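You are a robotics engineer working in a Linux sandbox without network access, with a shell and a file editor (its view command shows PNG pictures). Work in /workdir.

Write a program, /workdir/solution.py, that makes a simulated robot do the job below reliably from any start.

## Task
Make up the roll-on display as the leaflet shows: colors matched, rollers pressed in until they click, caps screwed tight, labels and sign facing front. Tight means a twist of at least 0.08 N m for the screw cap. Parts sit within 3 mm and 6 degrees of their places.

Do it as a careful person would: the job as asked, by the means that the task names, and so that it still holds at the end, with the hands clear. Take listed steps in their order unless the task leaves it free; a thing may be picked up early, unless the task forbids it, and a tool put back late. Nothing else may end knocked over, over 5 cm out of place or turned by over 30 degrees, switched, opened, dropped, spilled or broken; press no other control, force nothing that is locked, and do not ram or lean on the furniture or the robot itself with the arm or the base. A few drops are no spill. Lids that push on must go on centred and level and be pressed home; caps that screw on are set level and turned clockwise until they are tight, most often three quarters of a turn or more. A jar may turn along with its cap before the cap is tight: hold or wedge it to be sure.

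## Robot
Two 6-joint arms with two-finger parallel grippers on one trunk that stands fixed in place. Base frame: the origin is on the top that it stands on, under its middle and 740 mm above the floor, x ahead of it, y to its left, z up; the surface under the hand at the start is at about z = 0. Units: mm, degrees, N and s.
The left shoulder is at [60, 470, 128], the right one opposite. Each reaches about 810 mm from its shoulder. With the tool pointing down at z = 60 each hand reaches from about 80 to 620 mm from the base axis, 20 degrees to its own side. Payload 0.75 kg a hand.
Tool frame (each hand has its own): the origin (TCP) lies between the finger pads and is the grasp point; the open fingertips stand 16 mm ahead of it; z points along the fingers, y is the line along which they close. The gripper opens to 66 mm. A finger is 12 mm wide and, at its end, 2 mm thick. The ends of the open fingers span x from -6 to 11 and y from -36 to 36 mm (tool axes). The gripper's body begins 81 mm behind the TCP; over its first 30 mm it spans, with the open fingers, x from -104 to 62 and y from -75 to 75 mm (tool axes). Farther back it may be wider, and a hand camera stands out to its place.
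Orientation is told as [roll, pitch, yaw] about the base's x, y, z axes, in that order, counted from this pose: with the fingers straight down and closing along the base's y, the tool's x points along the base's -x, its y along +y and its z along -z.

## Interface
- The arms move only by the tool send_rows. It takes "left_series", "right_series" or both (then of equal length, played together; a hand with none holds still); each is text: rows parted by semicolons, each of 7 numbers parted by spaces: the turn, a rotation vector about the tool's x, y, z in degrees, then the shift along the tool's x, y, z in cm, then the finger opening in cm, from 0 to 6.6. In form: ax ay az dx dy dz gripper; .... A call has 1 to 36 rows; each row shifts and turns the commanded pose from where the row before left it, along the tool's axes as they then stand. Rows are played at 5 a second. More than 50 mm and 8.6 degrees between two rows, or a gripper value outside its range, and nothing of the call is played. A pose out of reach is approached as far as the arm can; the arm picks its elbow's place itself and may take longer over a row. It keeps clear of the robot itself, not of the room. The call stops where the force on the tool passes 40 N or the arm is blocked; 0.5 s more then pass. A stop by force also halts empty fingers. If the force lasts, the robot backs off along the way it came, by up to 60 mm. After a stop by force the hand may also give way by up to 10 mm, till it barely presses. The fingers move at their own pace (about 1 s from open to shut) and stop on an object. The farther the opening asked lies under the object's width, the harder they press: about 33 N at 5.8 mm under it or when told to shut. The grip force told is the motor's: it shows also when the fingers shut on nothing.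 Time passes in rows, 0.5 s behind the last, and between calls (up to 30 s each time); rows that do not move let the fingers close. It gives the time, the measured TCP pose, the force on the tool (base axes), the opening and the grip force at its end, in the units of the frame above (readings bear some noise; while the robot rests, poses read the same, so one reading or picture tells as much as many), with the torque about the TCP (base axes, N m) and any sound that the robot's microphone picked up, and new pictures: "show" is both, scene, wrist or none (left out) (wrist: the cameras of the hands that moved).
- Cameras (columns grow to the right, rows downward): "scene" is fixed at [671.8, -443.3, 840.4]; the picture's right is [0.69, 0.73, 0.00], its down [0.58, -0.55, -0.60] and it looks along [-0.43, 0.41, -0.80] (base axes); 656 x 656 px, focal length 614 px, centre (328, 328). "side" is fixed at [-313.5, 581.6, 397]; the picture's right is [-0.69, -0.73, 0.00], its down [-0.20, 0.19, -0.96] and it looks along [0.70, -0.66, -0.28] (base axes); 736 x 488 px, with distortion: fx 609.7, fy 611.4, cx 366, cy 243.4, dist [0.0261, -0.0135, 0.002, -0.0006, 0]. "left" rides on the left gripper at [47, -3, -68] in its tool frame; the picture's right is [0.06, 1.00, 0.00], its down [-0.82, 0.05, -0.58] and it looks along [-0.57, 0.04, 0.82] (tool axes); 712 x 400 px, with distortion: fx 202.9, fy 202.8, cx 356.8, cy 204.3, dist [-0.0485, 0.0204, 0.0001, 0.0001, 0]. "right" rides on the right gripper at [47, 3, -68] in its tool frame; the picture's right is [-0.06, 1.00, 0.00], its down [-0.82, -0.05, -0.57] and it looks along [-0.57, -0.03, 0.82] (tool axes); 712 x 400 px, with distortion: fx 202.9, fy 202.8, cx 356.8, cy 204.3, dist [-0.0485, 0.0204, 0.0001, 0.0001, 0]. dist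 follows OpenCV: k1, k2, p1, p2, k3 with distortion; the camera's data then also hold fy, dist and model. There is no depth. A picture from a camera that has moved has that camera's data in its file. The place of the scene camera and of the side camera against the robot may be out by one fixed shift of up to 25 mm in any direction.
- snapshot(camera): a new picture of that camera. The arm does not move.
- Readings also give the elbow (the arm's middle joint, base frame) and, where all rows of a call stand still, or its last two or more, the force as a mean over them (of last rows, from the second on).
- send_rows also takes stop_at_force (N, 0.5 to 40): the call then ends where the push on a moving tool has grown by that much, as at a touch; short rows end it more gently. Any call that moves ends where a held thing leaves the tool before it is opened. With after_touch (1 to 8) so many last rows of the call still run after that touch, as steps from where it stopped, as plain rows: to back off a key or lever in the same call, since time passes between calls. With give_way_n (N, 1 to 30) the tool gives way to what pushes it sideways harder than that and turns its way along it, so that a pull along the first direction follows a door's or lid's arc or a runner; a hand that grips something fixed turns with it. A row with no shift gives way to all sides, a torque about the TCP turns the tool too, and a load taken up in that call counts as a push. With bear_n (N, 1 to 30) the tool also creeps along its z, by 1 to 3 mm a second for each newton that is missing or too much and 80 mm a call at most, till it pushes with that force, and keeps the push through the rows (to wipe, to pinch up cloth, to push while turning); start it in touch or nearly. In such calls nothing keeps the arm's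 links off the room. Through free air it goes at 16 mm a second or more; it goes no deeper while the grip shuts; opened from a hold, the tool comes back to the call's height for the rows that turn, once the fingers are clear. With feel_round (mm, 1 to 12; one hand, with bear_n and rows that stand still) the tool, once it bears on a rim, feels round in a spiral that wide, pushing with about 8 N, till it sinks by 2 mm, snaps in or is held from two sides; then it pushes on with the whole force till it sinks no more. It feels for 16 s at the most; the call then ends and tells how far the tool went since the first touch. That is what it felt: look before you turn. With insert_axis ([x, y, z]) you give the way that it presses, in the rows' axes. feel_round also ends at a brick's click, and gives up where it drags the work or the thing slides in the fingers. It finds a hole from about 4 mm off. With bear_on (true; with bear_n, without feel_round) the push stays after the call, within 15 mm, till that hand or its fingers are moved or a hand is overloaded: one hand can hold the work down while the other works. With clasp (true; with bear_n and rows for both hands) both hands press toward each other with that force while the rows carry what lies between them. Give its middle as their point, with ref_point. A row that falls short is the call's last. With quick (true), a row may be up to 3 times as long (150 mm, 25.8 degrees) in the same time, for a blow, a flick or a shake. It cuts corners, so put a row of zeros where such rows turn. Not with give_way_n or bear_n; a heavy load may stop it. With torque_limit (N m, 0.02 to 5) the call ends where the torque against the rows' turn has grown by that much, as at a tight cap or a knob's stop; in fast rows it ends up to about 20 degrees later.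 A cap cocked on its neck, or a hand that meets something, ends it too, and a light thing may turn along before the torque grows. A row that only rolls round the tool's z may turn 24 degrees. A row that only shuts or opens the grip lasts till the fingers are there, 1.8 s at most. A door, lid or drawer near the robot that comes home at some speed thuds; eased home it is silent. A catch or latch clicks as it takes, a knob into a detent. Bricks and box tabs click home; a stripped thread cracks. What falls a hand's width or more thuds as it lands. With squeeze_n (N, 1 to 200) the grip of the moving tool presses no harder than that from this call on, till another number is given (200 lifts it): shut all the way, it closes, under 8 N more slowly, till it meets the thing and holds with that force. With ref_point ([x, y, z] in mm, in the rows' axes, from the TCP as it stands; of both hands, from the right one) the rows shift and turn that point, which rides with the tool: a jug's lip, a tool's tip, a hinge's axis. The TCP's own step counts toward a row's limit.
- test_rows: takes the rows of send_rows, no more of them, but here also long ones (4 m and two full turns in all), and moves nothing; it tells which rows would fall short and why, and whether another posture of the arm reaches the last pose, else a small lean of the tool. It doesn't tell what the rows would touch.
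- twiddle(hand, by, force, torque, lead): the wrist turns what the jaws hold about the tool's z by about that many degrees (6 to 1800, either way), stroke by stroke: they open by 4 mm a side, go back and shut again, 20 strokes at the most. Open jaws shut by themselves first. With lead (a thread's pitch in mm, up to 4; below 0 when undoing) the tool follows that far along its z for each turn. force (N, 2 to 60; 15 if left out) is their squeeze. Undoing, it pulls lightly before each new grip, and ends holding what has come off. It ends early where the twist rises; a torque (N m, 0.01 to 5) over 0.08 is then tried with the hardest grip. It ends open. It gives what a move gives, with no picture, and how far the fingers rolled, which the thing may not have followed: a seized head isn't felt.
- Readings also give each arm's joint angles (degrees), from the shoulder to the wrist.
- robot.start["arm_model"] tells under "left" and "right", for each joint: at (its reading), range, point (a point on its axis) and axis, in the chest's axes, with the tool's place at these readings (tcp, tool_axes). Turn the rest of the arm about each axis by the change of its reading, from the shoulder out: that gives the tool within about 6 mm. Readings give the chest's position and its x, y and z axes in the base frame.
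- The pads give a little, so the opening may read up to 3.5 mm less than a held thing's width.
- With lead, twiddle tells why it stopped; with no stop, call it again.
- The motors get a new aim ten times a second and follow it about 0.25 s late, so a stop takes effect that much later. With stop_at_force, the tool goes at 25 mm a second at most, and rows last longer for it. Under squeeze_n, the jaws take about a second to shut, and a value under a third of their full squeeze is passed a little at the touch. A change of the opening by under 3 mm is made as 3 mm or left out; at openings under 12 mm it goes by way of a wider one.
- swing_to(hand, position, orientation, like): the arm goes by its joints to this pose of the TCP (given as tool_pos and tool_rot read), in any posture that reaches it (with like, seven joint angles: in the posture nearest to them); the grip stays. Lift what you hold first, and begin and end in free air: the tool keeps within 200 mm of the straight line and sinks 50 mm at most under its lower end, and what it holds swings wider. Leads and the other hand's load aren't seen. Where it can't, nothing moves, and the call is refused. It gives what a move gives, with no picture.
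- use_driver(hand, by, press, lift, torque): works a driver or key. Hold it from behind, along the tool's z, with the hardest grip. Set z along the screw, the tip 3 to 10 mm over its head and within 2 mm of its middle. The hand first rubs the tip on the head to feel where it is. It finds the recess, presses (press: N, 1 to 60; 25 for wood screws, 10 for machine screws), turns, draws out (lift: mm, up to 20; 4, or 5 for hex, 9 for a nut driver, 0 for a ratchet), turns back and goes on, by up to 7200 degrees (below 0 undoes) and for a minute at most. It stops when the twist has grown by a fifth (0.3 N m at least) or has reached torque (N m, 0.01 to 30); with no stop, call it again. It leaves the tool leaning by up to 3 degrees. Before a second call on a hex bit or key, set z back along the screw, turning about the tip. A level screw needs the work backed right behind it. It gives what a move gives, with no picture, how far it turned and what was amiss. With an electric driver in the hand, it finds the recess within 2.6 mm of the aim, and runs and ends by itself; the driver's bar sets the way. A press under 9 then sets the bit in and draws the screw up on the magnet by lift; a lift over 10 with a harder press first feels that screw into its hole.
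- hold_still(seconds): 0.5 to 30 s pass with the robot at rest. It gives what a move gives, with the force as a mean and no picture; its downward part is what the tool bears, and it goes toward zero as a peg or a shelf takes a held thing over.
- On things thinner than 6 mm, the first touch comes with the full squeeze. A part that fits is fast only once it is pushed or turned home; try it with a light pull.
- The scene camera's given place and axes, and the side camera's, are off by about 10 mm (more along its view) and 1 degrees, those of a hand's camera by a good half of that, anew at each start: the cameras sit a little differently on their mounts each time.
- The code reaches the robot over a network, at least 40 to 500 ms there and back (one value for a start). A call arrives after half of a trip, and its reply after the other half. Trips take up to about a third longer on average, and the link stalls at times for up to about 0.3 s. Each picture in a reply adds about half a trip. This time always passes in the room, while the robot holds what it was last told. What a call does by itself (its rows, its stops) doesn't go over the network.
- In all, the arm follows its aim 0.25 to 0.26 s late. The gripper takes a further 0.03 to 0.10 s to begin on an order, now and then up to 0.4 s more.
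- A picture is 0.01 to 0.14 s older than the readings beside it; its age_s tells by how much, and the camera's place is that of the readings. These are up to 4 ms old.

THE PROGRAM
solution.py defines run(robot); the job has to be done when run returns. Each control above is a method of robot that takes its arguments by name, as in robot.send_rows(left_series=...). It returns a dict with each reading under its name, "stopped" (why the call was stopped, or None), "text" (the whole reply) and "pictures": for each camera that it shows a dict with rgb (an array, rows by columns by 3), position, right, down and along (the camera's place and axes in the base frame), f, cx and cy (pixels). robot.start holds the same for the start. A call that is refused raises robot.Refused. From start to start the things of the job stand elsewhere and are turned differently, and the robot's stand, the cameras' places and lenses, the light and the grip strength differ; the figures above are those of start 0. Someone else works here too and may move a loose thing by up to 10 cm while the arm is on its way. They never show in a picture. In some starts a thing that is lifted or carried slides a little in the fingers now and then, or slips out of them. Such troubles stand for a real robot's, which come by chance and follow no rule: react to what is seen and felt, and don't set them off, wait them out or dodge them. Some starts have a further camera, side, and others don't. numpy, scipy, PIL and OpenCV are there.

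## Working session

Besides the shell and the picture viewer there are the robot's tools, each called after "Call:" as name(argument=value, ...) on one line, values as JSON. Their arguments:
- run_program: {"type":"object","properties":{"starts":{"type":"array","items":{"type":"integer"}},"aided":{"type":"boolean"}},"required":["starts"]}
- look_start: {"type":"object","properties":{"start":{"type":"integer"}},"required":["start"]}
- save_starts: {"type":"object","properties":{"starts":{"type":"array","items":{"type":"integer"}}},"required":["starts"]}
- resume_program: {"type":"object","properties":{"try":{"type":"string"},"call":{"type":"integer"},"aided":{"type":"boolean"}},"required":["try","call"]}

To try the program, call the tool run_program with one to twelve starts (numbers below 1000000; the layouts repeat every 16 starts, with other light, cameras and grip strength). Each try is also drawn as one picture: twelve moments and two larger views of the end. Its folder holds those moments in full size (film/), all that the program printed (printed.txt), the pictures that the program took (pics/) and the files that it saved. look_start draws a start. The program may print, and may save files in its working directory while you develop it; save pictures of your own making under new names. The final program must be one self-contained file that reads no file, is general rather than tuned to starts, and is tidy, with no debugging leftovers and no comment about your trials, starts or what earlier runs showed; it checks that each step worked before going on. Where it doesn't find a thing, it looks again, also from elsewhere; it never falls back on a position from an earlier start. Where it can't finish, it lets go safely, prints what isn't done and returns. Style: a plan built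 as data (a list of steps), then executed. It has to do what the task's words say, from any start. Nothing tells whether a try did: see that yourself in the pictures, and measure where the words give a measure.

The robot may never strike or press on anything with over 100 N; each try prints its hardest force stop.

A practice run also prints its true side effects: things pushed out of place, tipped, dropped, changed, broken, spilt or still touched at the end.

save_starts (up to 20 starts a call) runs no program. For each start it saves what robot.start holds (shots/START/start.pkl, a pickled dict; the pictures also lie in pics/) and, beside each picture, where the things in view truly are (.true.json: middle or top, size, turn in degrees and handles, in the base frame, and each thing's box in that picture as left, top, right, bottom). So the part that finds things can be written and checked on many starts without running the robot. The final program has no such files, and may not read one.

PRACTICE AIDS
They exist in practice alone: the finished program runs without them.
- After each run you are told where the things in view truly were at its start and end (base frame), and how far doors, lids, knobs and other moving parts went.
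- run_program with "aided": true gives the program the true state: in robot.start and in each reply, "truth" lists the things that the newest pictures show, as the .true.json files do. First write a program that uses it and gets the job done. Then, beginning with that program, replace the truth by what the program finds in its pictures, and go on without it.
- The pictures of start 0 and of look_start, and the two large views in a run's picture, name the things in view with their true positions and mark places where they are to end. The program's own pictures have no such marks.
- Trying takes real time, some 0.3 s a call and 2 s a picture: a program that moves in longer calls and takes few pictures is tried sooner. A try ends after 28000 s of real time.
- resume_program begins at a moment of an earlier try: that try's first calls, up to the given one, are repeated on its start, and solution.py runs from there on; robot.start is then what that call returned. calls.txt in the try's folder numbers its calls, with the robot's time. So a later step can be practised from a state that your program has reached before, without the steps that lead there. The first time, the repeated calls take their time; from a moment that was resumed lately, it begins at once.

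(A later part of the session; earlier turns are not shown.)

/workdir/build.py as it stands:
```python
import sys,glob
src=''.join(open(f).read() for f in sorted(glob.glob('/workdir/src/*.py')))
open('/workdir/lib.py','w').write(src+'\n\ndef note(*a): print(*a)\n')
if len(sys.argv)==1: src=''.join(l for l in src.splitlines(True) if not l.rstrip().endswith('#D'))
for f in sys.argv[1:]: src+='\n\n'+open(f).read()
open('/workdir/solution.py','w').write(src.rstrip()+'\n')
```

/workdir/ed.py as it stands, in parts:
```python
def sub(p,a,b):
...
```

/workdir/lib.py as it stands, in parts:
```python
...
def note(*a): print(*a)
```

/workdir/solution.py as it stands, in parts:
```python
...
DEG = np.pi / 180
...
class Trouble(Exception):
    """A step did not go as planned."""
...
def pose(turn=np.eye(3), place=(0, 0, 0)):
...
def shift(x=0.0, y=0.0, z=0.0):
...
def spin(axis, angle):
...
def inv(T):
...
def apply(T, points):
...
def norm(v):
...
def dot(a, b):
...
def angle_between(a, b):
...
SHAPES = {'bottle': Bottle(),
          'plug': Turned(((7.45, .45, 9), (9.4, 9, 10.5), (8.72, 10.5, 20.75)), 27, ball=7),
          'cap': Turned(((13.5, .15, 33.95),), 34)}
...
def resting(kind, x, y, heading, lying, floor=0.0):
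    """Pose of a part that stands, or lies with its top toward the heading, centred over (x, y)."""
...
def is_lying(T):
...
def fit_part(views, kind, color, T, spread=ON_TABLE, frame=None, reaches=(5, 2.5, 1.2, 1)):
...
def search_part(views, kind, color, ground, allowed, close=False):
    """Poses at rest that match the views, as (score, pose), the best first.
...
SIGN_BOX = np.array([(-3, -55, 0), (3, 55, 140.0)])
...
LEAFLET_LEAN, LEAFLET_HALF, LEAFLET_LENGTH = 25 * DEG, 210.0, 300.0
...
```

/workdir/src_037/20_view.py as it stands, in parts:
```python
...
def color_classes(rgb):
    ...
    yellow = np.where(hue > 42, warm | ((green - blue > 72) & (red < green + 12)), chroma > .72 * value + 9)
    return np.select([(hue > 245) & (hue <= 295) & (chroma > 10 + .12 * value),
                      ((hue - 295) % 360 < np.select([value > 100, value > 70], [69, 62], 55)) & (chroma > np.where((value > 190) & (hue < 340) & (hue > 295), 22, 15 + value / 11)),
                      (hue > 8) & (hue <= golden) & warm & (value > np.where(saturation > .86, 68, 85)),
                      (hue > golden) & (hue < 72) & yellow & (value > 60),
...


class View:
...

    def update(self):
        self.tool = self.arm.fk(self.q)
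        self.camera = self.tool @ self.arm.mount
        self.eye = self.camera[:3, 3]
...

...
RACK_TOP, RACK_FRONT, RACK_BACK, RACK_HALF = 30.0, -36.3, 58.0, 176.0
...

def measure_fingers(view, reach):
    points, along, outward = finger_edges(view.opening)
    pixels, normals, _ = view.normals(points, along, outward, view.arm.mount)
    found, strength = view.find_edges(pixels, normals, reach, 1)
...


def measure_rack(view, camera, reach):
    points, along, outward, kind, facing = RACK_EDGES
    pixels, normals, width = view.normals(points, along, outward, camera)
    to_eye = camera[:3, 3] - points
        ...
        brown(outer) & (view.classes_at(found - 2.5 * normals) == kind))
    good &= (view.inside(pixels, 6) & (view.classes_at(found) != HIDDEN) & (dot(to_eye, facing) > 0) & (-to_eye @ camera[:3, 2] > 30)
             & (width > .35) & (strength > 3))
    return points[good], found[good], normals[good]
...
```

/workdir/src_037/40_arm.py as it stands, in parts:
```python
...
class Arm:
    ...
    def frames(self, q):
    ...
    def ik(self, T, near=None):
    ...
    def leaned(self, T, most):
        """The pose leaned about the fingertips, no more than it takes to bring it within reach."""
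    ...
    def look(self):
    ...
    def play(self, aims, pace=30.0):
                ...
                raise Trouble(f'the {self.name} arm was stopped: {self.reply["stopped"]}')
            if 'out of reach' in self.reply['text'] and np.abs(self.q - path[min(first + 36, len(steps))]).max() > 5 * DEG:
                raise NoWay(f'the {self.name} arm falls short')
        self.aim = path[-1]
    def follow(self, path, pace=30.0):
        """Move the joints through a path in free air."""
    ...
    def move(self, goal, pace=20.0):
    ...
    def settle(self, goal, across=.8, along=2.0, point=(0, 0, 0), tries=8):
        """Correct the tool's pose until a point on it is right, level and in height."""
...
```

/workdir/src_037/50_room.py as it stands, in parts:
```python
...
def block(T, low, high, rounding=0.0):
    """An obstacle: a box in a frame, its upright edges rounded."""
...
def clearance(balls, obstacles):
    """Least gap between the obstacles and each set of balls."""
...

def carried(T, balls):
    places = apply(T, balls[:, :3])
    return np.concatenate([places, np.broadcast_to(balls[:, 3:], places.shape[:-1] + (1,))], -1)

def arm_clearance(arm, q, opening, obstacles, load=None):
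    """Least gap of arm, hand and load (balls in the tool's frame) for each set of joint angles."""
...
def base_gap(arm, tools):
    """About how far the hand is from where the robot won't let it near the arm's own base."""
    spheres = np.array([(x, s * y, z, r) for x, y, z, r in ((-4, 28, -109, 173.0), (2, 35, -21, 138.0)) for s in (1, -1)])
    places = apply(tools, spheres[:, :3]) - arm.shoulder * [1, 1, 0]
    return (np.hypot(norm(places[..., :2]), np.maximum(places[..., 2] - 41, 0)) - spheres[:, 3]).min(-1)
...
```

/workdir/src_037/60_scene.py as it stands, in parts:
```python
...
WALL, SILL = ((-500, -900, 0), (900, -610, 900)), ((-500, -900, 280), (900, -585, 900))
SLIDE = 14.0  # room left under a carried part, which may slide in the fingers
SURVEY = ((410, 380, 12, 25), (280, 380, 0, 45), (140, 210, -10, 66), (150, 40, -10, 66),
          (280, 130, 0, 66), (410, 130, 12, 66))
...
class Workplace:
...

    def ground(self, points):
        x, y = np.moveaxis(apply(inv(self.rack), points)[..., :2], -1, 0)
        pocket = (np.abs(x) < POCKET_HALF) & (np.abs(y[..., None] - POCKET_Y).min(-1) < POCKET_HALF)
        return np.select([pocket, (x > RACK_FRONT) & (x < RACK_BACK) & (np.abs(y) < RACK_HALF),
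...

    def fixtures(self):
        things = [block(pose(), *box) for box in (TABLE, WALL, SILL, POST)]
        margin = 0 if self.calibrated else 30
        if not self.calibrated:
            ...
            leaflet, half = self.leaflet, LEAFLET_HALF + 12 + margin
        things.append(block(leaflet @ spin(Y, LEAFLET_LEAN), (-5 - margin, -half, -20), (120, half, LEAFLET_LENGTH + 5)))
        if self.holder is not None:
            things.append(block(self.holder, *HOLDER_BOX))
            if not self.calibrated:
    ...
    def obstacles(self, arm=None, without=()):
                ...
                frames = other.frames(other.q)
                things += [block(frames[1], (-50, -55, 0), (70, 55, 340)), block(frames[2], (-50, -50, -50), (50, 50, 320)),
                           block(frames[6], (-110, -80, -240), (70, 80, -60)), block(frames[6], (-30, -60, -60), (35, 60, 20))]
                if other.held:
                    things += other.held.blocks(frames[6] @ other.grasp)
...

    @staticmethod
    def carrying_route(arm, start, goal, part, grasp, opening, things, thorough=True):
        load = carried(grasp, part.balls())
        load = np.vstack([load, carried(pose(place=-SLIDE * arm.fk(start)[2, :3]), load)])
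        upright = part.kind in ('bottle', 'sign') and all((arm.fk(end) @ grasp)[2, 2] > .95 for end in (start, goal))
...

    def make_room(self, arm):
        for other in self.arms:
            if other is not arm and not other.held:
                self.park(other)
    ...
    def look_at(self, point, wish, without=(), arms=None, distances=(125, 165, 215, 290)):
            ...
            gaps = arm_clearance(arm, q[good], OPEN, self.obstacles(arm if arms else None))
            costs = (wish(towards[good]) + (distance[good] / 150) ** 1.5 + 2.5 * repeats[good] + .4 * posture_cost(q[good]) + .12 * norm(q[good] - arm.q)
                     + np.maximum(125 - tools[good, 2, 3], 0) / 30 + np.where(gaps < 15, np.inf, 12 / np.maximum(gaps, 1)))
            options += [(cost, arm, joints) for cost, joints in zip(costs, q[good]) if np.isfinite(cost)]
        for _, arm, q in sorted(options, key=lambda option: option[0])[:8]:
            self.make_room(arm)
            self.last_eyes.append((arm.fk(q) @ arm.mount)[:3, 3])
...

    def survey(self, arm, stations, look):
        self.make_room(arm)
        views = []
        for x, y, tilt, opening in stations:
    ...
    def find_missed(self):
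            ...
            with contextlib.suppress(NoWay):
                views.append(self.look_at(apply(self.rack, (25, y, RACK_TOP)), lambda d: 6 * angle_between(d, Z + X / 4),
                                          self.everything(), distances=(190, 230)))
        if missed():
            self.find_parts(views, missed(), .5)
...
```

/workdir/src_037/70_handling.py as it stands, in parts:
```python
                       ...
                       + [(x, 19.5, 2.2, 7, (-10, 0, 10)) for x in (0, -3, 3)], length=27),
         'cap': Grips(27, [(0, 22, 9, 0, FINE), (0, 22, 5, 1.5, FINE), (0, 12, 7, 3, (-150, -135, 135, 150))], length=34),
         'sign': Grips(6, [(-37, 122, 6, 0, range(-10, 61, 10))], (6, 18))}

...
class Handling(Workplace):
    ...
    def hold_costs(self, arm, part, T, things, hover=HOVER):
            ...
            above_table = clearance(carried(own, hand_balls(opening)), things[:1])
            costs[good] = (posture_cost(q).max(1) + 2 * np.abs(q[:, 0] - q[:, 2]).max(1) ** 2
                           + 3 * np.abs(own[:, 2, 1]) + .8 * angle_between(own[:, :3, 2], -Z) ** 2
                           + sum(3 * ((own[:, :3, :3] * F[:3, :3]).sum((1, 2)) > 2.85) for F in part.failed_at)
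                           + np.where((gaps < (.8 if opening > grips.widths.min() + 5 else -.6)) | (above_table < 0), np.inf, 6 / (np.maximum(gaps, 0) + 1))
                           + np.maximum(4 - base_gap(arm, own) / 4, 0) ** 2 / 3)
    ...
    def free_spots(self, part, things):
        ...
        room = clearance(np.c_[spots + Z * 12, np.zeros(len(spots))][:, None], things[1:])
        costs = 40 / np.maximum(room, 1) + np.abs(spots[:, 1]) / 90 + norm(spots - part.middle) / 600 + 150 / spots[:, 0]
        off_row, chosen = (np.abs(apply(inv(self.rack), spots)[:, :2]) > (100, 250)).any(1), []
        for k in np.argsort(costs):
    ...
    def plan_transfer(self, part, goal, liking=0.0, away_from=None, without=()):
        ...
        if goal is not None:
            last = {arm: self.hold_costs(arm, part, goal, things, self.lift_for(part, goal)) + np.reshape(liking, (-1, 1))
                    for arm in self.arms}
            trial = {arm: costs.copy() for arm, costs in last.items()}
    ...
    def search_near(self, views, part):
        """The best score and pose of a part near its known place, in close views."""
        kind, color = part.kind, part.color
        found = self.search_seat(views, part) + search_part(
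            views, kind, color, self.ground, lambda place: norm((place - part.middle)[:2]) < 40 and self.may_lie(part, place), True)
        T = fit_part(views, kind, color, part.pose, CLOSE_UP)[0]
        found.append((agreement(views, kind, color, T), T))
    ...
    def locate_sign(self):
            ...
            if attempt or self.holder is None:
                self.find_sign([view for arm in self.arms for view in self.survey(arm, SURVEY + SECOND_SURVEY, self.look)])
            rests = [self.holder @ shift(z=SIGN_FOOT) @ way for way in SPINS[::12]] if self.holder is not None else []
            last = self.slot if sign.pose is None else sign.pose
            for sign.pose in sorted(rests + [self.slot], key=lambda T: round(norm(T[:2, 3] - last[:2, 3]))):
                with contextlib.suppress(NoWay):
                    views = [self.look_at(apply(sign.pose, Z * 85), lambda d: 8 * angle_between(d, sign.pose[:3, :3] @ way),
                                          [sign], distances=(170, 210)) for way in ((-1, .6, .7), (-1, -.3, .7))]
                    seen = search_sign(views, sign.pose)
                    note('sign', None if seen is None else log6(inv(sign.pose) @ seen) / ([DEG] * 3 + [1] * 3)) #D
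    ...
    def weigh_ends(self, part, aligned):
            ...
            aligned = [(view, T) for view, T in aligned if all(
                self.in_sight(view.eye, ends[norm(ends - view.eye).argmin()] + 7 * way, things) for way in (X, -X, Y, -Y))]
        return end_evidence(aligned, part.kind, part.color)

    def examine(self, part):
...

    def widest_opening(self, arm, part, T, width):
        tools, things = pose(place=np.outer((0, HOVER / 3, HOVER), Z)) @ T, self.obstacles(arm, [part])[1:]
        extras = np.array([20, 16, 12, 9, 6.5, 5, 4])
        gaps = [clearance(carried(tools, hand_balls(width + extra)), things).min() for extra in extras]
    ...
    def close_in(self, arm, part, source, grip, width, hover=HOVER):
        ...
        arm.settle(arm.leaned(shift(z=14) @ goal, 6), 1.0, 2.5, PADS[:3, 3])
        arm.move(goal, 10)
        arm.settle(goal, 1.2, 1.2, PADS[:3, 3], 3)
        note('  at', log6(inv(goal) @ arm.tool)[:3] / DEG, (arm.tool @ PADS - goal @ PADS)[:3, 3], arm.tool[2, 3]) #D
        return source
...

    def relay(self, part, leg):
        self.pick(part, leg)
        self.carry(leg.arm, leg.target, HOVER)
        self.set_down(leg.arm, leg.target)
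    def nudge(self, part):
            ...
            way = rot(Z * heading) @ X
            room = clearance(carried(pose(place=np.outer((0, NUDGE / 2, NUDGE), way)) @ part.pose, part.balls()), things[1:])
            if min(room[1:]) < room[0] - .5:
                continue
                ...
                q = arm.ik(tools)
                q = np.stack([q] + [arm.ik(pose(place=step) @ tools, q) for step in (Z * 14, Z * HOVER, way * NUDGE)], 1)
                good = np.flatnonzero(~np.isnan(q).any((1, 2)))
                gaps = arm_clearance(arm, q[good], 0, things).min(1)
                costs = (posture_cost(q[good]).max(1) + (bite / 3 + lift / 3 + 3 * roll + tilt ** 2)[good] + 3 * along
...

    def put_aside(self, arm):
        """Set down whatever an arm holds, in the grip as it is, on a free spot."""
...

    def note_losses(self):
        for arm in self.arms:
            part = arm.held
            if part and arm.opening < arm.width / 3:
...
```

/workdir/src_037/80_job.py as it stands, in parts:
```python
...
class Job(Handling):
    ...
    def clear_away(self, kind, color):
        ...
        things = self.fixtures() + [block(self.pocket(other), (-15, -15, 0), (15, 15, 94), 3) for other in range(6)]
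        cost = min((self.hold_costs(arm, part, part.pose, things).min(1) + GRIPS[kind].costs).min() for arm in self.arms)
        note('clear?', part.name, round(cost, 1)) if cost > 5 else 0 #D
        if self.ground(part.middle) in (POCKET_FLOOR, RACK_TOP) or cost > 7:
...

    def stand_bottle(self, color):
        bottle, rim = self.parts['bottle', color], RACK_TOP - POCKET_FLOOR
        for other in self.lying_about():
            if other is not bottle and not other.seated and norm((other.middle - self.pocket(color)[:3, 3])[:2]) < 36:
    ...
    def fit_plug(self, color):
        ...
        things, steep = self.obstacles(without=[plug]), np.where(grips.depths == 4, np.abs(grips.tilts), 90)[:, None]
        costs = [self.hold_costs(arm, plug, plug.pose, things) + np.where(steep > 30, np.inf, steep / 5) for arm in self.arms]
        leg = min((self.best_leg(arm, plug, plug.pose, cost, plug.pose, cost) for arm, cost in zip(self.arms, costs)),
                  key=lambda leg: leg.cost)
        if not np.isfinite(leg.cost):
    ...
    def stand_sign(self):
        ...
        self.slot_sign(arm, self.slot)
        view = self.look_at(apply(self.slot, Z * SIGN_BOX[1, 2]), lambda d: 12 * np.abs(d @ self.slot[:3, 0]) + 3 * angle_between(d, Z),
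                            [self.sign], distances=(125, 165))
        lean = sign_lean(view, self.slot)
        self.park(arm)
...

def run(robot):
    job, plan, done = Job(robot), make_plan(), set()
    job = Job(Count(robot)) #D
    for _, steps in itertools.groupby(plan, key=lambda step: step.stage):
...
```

```bash
cd /workdir && cat > p1.py <<'E'
from ed import *
f='20_view.py'
sub(f,"""    return np.select([(hue > 245) & (hue <= 295) & (chroma > 10 + .12 * value),
                      ((hue - 295) % 360 < np.select([value > 100, value > 70], [69, 62], 55)) & (chroma > np.where((value > 190) & (hue < 340) & (hue > 295), 22, 15 + value / 11)),
""","""    pink = (hue - 295) % 360 < np.select([value > 100, value > 70], [69, 62], 55)
    washed_out = (value > 190) & (hue > 295) & (hue < 340)
    return np.select([(hue > 245) & (hue <= 295) & (chroma > 10 + .12 * value),
                      pink & (chroma > np.where(washed_out, 22, 15 + value / 11)),
""")
sub(f,"""(dot(to_eye, facing) > 0) & (-to_eye @ camera[:3, 2] > 30)
             & (width""","""(dot(to_eye, facing) > 0)
             & (-to_eye @ camera[:3, 2] > 30) & (width""")
sub(f,"""def measure_fingers(view, reach):
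""","""def measure_fingers(view, reach):
    \"\"\"Points of the fingers' edges, with the pixels where they are found and the normals there.\"\"\"
""")
sub(f,"""def measure_rack(view, camera, reach):
""","""def measure_rack(view, camera, reach):
    \"\"\"Points of the rack's edges, with the pixels where they are found and the normals there.\"\"\"
""")
sub(f,"""    def update(self):
""","""    def update(self):
        \"\"\"Place the camera by the arm's calibration as it is now.\"\"\"
""")
f='40_arm.py'
sub(f,"""            if 'out of reach' in self.reply['text'] and np.abs(self.q - path[min(first + 36, len(steps))]).max() > 5 * DEG:
""","""            behind = np.abs(self.q - path[min(first + 36, len(steps))]).max()
            if 'out of reach' in self.reply['text'] and behind > 5 * DEG:
""")
f='50_room.py'
sub(f,"""    spheres = np.array([(x, s * y, z, r) for x, y, z, r in ((-4, 28, -109, 173.0), (2, 35, -21, 138.0)) for s in (1, -1)])
""","""    spheres = np.array([(-4, 28, -109, 173), (-4, -28, -109, 173), (2, 35, -21, 138), (2, -35, -21, 138)], float)
""")
sub(f,"""def carried(T, balls):
""","""def carried(T, balls):
    \"\"\"Balls given in a frame, as they lie in the base frame.\"\"\"
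""")
f='60_scene.py'
sub(f,"""        things.append(block(leaflet @ spin(Y, LEAFLET_LEAN), (-5 - margin, -half, -20), (120, half, LEAFLET_LENGTH + 5)))
""","""        things.append(block(leaflet @ spin(Y, LEAFLET_LEAN),
                            (-5 - margin, -half, -20), (120, half, LEAFLET_LENGTH + 5)))
""")
sub(f,"""    def fixtures(self):
""","""    def fixtures(self):
        \"\"\"What stands fixed, the table first; wide zones are kept out of for what isn't found yet.\"\"\"
""")
sub(f,"""    def ground(self, points):
""","""    def ground(self, points):
        \"\"\"The height of what a part would rest on at some points.\"\"\"
""")
between(f,"                things += [block(frames[1], (-50, -55, 0)","                if other.held:","""                things += [block(frames[link], low, high) for link, low, high in ARM_BOXES]
""")
sub(f,"SLIDE = 14.0","""ARM_BOXES = ((1, (-50, -55, 0), (70, 55, 340)), (2, (-50, -50, -50), (50, 50, 320)),
             (6, (-110, -80, -240), (70, 80, -60)), (6, (-30, -60, -60), (35, 60, 20)))
SLIDE = 14.0""")
sub(f,"SURVEY = ((410, 380","""
# Where to look from, for the left hand; the right one mirrors them. The surveys give x, y, tilt (degrees)
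# and finger opening; the rack's views give the place against the rack, then yaw, tilt and roll (degrees).
SURVEY = ((410, 380""")
between(f,"            costs = (wish(towards[good])","            options += [(cost, arm, joints)","""            costs = (wish(towards[good]) + (distance[good] / 150) ** 1.5 + 2.5 * repeats[good]
                     + .4 * posture_cost(q[good]) + .12 * norm(q[good] - arm.q)
                     + np.maximum(125 - tools[good, 2, 3], 0) / 30
                     + np.where(gaps < 15, np.inf, 12 / np.maximum(gaps, 1)))
""")
sub(f,"""lambda d: 6 * angle_between(d, Z + X / 4),
                                          self.everything(), distances=(190, 230)))""","""
                                          lambda d: 6 * angle_between(d, Z + X / 4),
                                          self.everything(), distances=(190, 230)))""")
sub(f,"(25, y, RACK_TOP)), \n","(25, y, RACK_TOP)),\n")
sub(f,"""    def survey(self, arm, stations, look):
""","""    def survey(self, arm, stations, look):
        \"\"\"Pictures from high over the table, at those of the stations that can be reached.\"\"\"
""")
sub(f,"""    def make_room(self, arm):
""","""    def make_room(self, arm):
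        \"\"\"Park the other arm, unless it holds something.\"\"\"
""")
f='70_handling.py'
sub(f,"""(0, 22, 5, 1.5, FINE), (0, 12, 7, 3, (-150, -135, 135, 150))], length=34),""","""(0, 22, 5, 1.5, FINE),
                           (0, 12, 7, 3, (-150, -135, 135, 150))], length=34),""")
sub(f,"""            costs[good] = (posture_cost(q).max(1)""","""            too_near = (gaps < (.8 if opening > grips.widths.min() + 5 else -.6)) | (above_table < 0)
            costs[good] = (posture_cost(q).max(1)""")
sub(f,"np.where((gaps < (.8 if opening > grips.widths.min() + 5 else -.6)) | (above_table < 0), np.inf,","np.where(too_near, np.inf,")
sub(f,"""        costs = 40 / np.maximum(room, 1) + np.abs(spots[:, 1]) / 90 + norm(spots - part.middle) / 600 + 150 / spots[:, 0]
""","""        costs = (40 / np.maximum(room, 1) + np.abs(spots[:, 1]) / 90 + 150 / spots[:, 0]
                 + norm(spots - part.middle) / 600)
""")
sub(f,"""self.lift_for(part, goal)) + np.reshape(liking, (-1, 1))
                    for arm in self.arms}""","""self.lift_for(part, goal))
                    + np.reshape(liking, (-1, 1)) for arm in self.arms}""")
between(f,"        kind, color = part.kind, part.color\n        found = self.search_seat","        T = fit_part(views, kind, color, part.pose","""        def allowed(place):
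            return norm((place - part.middle)[:2]) < 40 and self.may_lie(part, place)

        kind, color = part.kind, part.color
        found = self.search_seat(views, part) + search_part(views, kind, color, self.ground, allowed, True)
""")
sub(f,"""                self.find_sign([view for arm in self.arms for view in self.survey(arm, SURVEY + SECOND_SURVEY, self.look)])
""","""                self.find_sign([view for arm in self.arms
                                for view in self.survey(arm, SURVEY + SECOND_SURVEY, self.look)])
""")
between(f,"                    views = [self.look_at(apply(sign.pose, Z * 85)","                    seen = search_sign","""                    views = [self.look_at(apply(sign.pose, Z * 85), lambda d: 8 * angle_between(d, way),
                                          [sign], distances=(170, 210))
                             for way in np.array([(-1, .6, .7), (-1, -.3, .7)]) @ sign.pose[:3, :3].T]
""")
sub(f,"""                self.in_sight(view.eye, ends[norm(ends - view.eye).argmin()] + 7 * way, things) for way in (X, -X, Y, -Y))]
""","""                self.in_sight(view.eye, ends[norm(ends - view.eye).argmin()] + 7 * way, things)
                for way in (X, -X, Y, -Y))]
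""")
sub(f,"""            room = clearance(carried(pose(place=np.outer((0, NUDGE / 2, NUDGE), way)) @ part.pose, part.balls()), things[1:])
""","""            along_way = pose(place=np.outer((0, NUDGE / 2, NUDGE), way)) @ part.pose
            room = clearance(carried(along_way, part.balls()), things[1:])
""")
sub(f,"""                q = np.stack([q] + [arm.ik(pose(place=step) @ tools, q) for step in (Z * 14, Z * HOVER, way * NUDGE)], 1)
""","""                q = np.stack([q] + [arm.ik(pose(place=step) @ tools, q)
                                    for step in (Z * 14, Z * HOVER, way * NUDGE)], 1)
""")
# put_aside: split into the list of places and the move
between(f,"    def put_aside(self, arm):","    def note_losses(self):",'''    def places_for(self, arm):
        """Where the held part can be set down in the grip as it is, the best places first."""
        part, things, options = arm.held, self.obstacles(arm), []
        spots = self.free_spots(part, things) if part.kind in SHAPES else []
        for rest in [arm.source] + [resting(part.kind, *spot[:2], heading * DEG, lying)
                                    for spot in spots for heading in range(0, 360, 30) for lying in (False, True)]:
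            targets = rest @ SPINS[::{'bottle': 6, 'sign': 24}.get(part.kind, 1)]
            tools = targets @ inv(arm.grasp)
            q = np.stack([arm.ik(shift(z=height) @ tools) for height in (1.5, HOVER)], 1)
            good = ~np.isnan(q).any((1, 2)) & (tools[:, 2, 2] < .2) & (np.abs(tools[:, 2, 1]) < .3)
            cost = norm(rest[:3, 3] - part.middle) / 100 + 6 * (is_lying(rest) != (part.kind == 'plug'))
            options += [(cost + posture_cost(q[k, 0]), targets[k]) for k in np.flatnonzero(good)
                        if arm_clearance(arm, q[k], arm.opening + 7, things).min() > 0]
        balls = carried(part.pose, part.balls())
        for spot in spots:  # failing those, as it hangs in the fingers
            target = pose(place=spot - part.middle * [1, 1, 0] - Z * (balls[:, 2] - balls[:, 3]).min()) @ part.pose
            q = arm.ik(target @ inv(arm.grasp))
            if not np.isnan(q).any() and arm_clearance(arm, q, arm.opening + 7, things) > 0:
                options.append((20 + norm(spot - part.middle) / 100, target))
        return [target for _, target in sorted(options, key=lambda option: option[0])]

    def put_aside(self, arm):
        """Set down whatever an arm holds on a free spot."""
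        part = arm.held
        try:
            self.check_grasp(arm, self.look(arm))
        except Trouble:
            self.note_losses()
        if not arm.held:
            return
        part.pose = arm.tool @ arm.grasp
        for target in self.places_for(arm)[:6]:
            try:
                above = shift(z=self.lift_for(part, target)) @ target @ inv(arm.grasp)
                self.travel(arm, self.reach(arm, arm.leaned(above, 12)))
            except NoWay:
                continue
            return self.set_down(arm, target, 20)
        raise Trouble(f'there is no place to put the {part.name} down')

''')
sub(f,"""    def note_losses(self):
""","""    def note_losses(self):
        \"\"\"Count a part as lost where the fingers that held it have shut.\"\"\"
""")
sub(f,"""        arm.move(goal, 10)
        arm.settle(goal, 1.2, 1.2, PADS[:3, 3], 3)
""","""        in_air = arm.force[2]
        arm.move(goal, 10)
        arm.settle(goal, 1.2, 1.2, PADS[:3, 3], 3)
        if arm.force[2] - in_air > 9:  # the fingertips press on something, and would drag on it as they shut
            note('  RELIEF', arm.force) #D
            arm.follow([arm.q])
""")
sub(f,"""    def widest_opening(self, arm, part, T, width):
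""","""    def widest_opening(self, arm, part, T, width):
        \"\"\"The opening that leaves the fingers the most room between a part and its neighbors.\"\"\"
""")
sub(f,"""    def relay(self, part, leg):
""","""    def relay(self, part, leg):
        \"\"\"Move a part to a free spot.\"\"\"
""")
f='80_job.py'
sub(f,"""        cost = min((self.hold_costs(arm, part, part.pose, things).min(1) + GRIPS[kind].costs).min() for arm in self.arms)
""","""        cost = np.min([self.hold_costs(arm, part, part.pose, things).min(1) + GRIPS[kind].costs for arm in self.arms])
""")
sub(f,"""        costs = [self.hold_costs(arm, plug, plug.pose, things) + np.where(steep > 30, np.inf, steep / 5) for arm in self.arms]
""","""        costs = [self.hold_costs(arm, plug, plug.pose, things) + np.where(steep > 30, np.inf, steep / 5)
                 for arm in self.arms]
""")
sub(f,"""        view = self.look_at(apply(self.slot, Z * SIGN_BOX[1, 2]), lambda d: 12 * np.abs(d @ self.slot[:3, 0]) + 3 * angle_between(d, Z),
""","""        view = self.look_at(apply(self.slot, Z * SIGN_BOX[1, 2]),
                            lambda d: 12 * np.abs(d @ self.slot[:3, 0]) + 3 * angle_between(d, Z),
""")
sub(f,"""    def stand_bottle(self, color):
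""","""    def stand_bottle(self, color):
        \"\"\"Stand a bottle in the pocket of its color, its logo to the front.\"\"\"
""")
sub(f,"""    @staticmethod
    def hide_load(view, arm):
""","""    @staticmethod
    def hide_load(view, arm):
        \"\"\"Count what lies behind the held part as unseen.\"\"\"
""")
sub(f,"""def run(robot):
""","""def run(robot):
    \"\"\"Work through the plan stage by stage; a step that failed is tried again after the others of its stage.\"\"\"
""")
E
python3 p1.py && python3 build.py && awk 'length>120{print FILENAME":"FNR": "length}' solution.py; grep -c '#D' solution.py; grep -n 'note(\|tr(\|save_state\|Count' solution.py | head; python3 -c "import solution"; diff <(cat src_037/*.py) <(cat src/*.py) | grep -c '^[<>]'
```

```text
0
233:        """Count everything, or one color, as unseen within the outline of some points."""
1014:        self.heard = str(reply.get('heard', ''))
1048:            self.read(getattr(self.robot, control)(**options))
2192:        """Count a part as lost where the fingers that held it have shut."""
2242:        """Count what lies behind the held part as unseen."""
156
```

```bash
cd /workdir && grep -l 'left the tool' runs/*/out.txt | while read f; do echo "$f: $(grep -A1 '! .*left the tool' $f | grep TROUBLE | cut -c1-60 | tr '\n' ';')"; done; python3 build.py exp/head.py
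```

```text
runs/016_start0/out.txt: 
runs/025_start0/out.txt: 
runs/028_start3/out.txt: TROUBLE the right arm was stopped: stopped in row 11 (right ;
runs/032_start0/out.txt: TROUBLE stand the orange bottle in its pocket | the left arm;
runs/033_start6/out.txt: TROUBLE stand the juniper bottle in its pocket | the left ar;
runs/037_start20/out.txt: TROUBLE stand the lemon bottle in its pocket | the left arm ;
runs/037_start31/out.txt: TROUBLE press in the mint roller | the left arm was stopped:;
```

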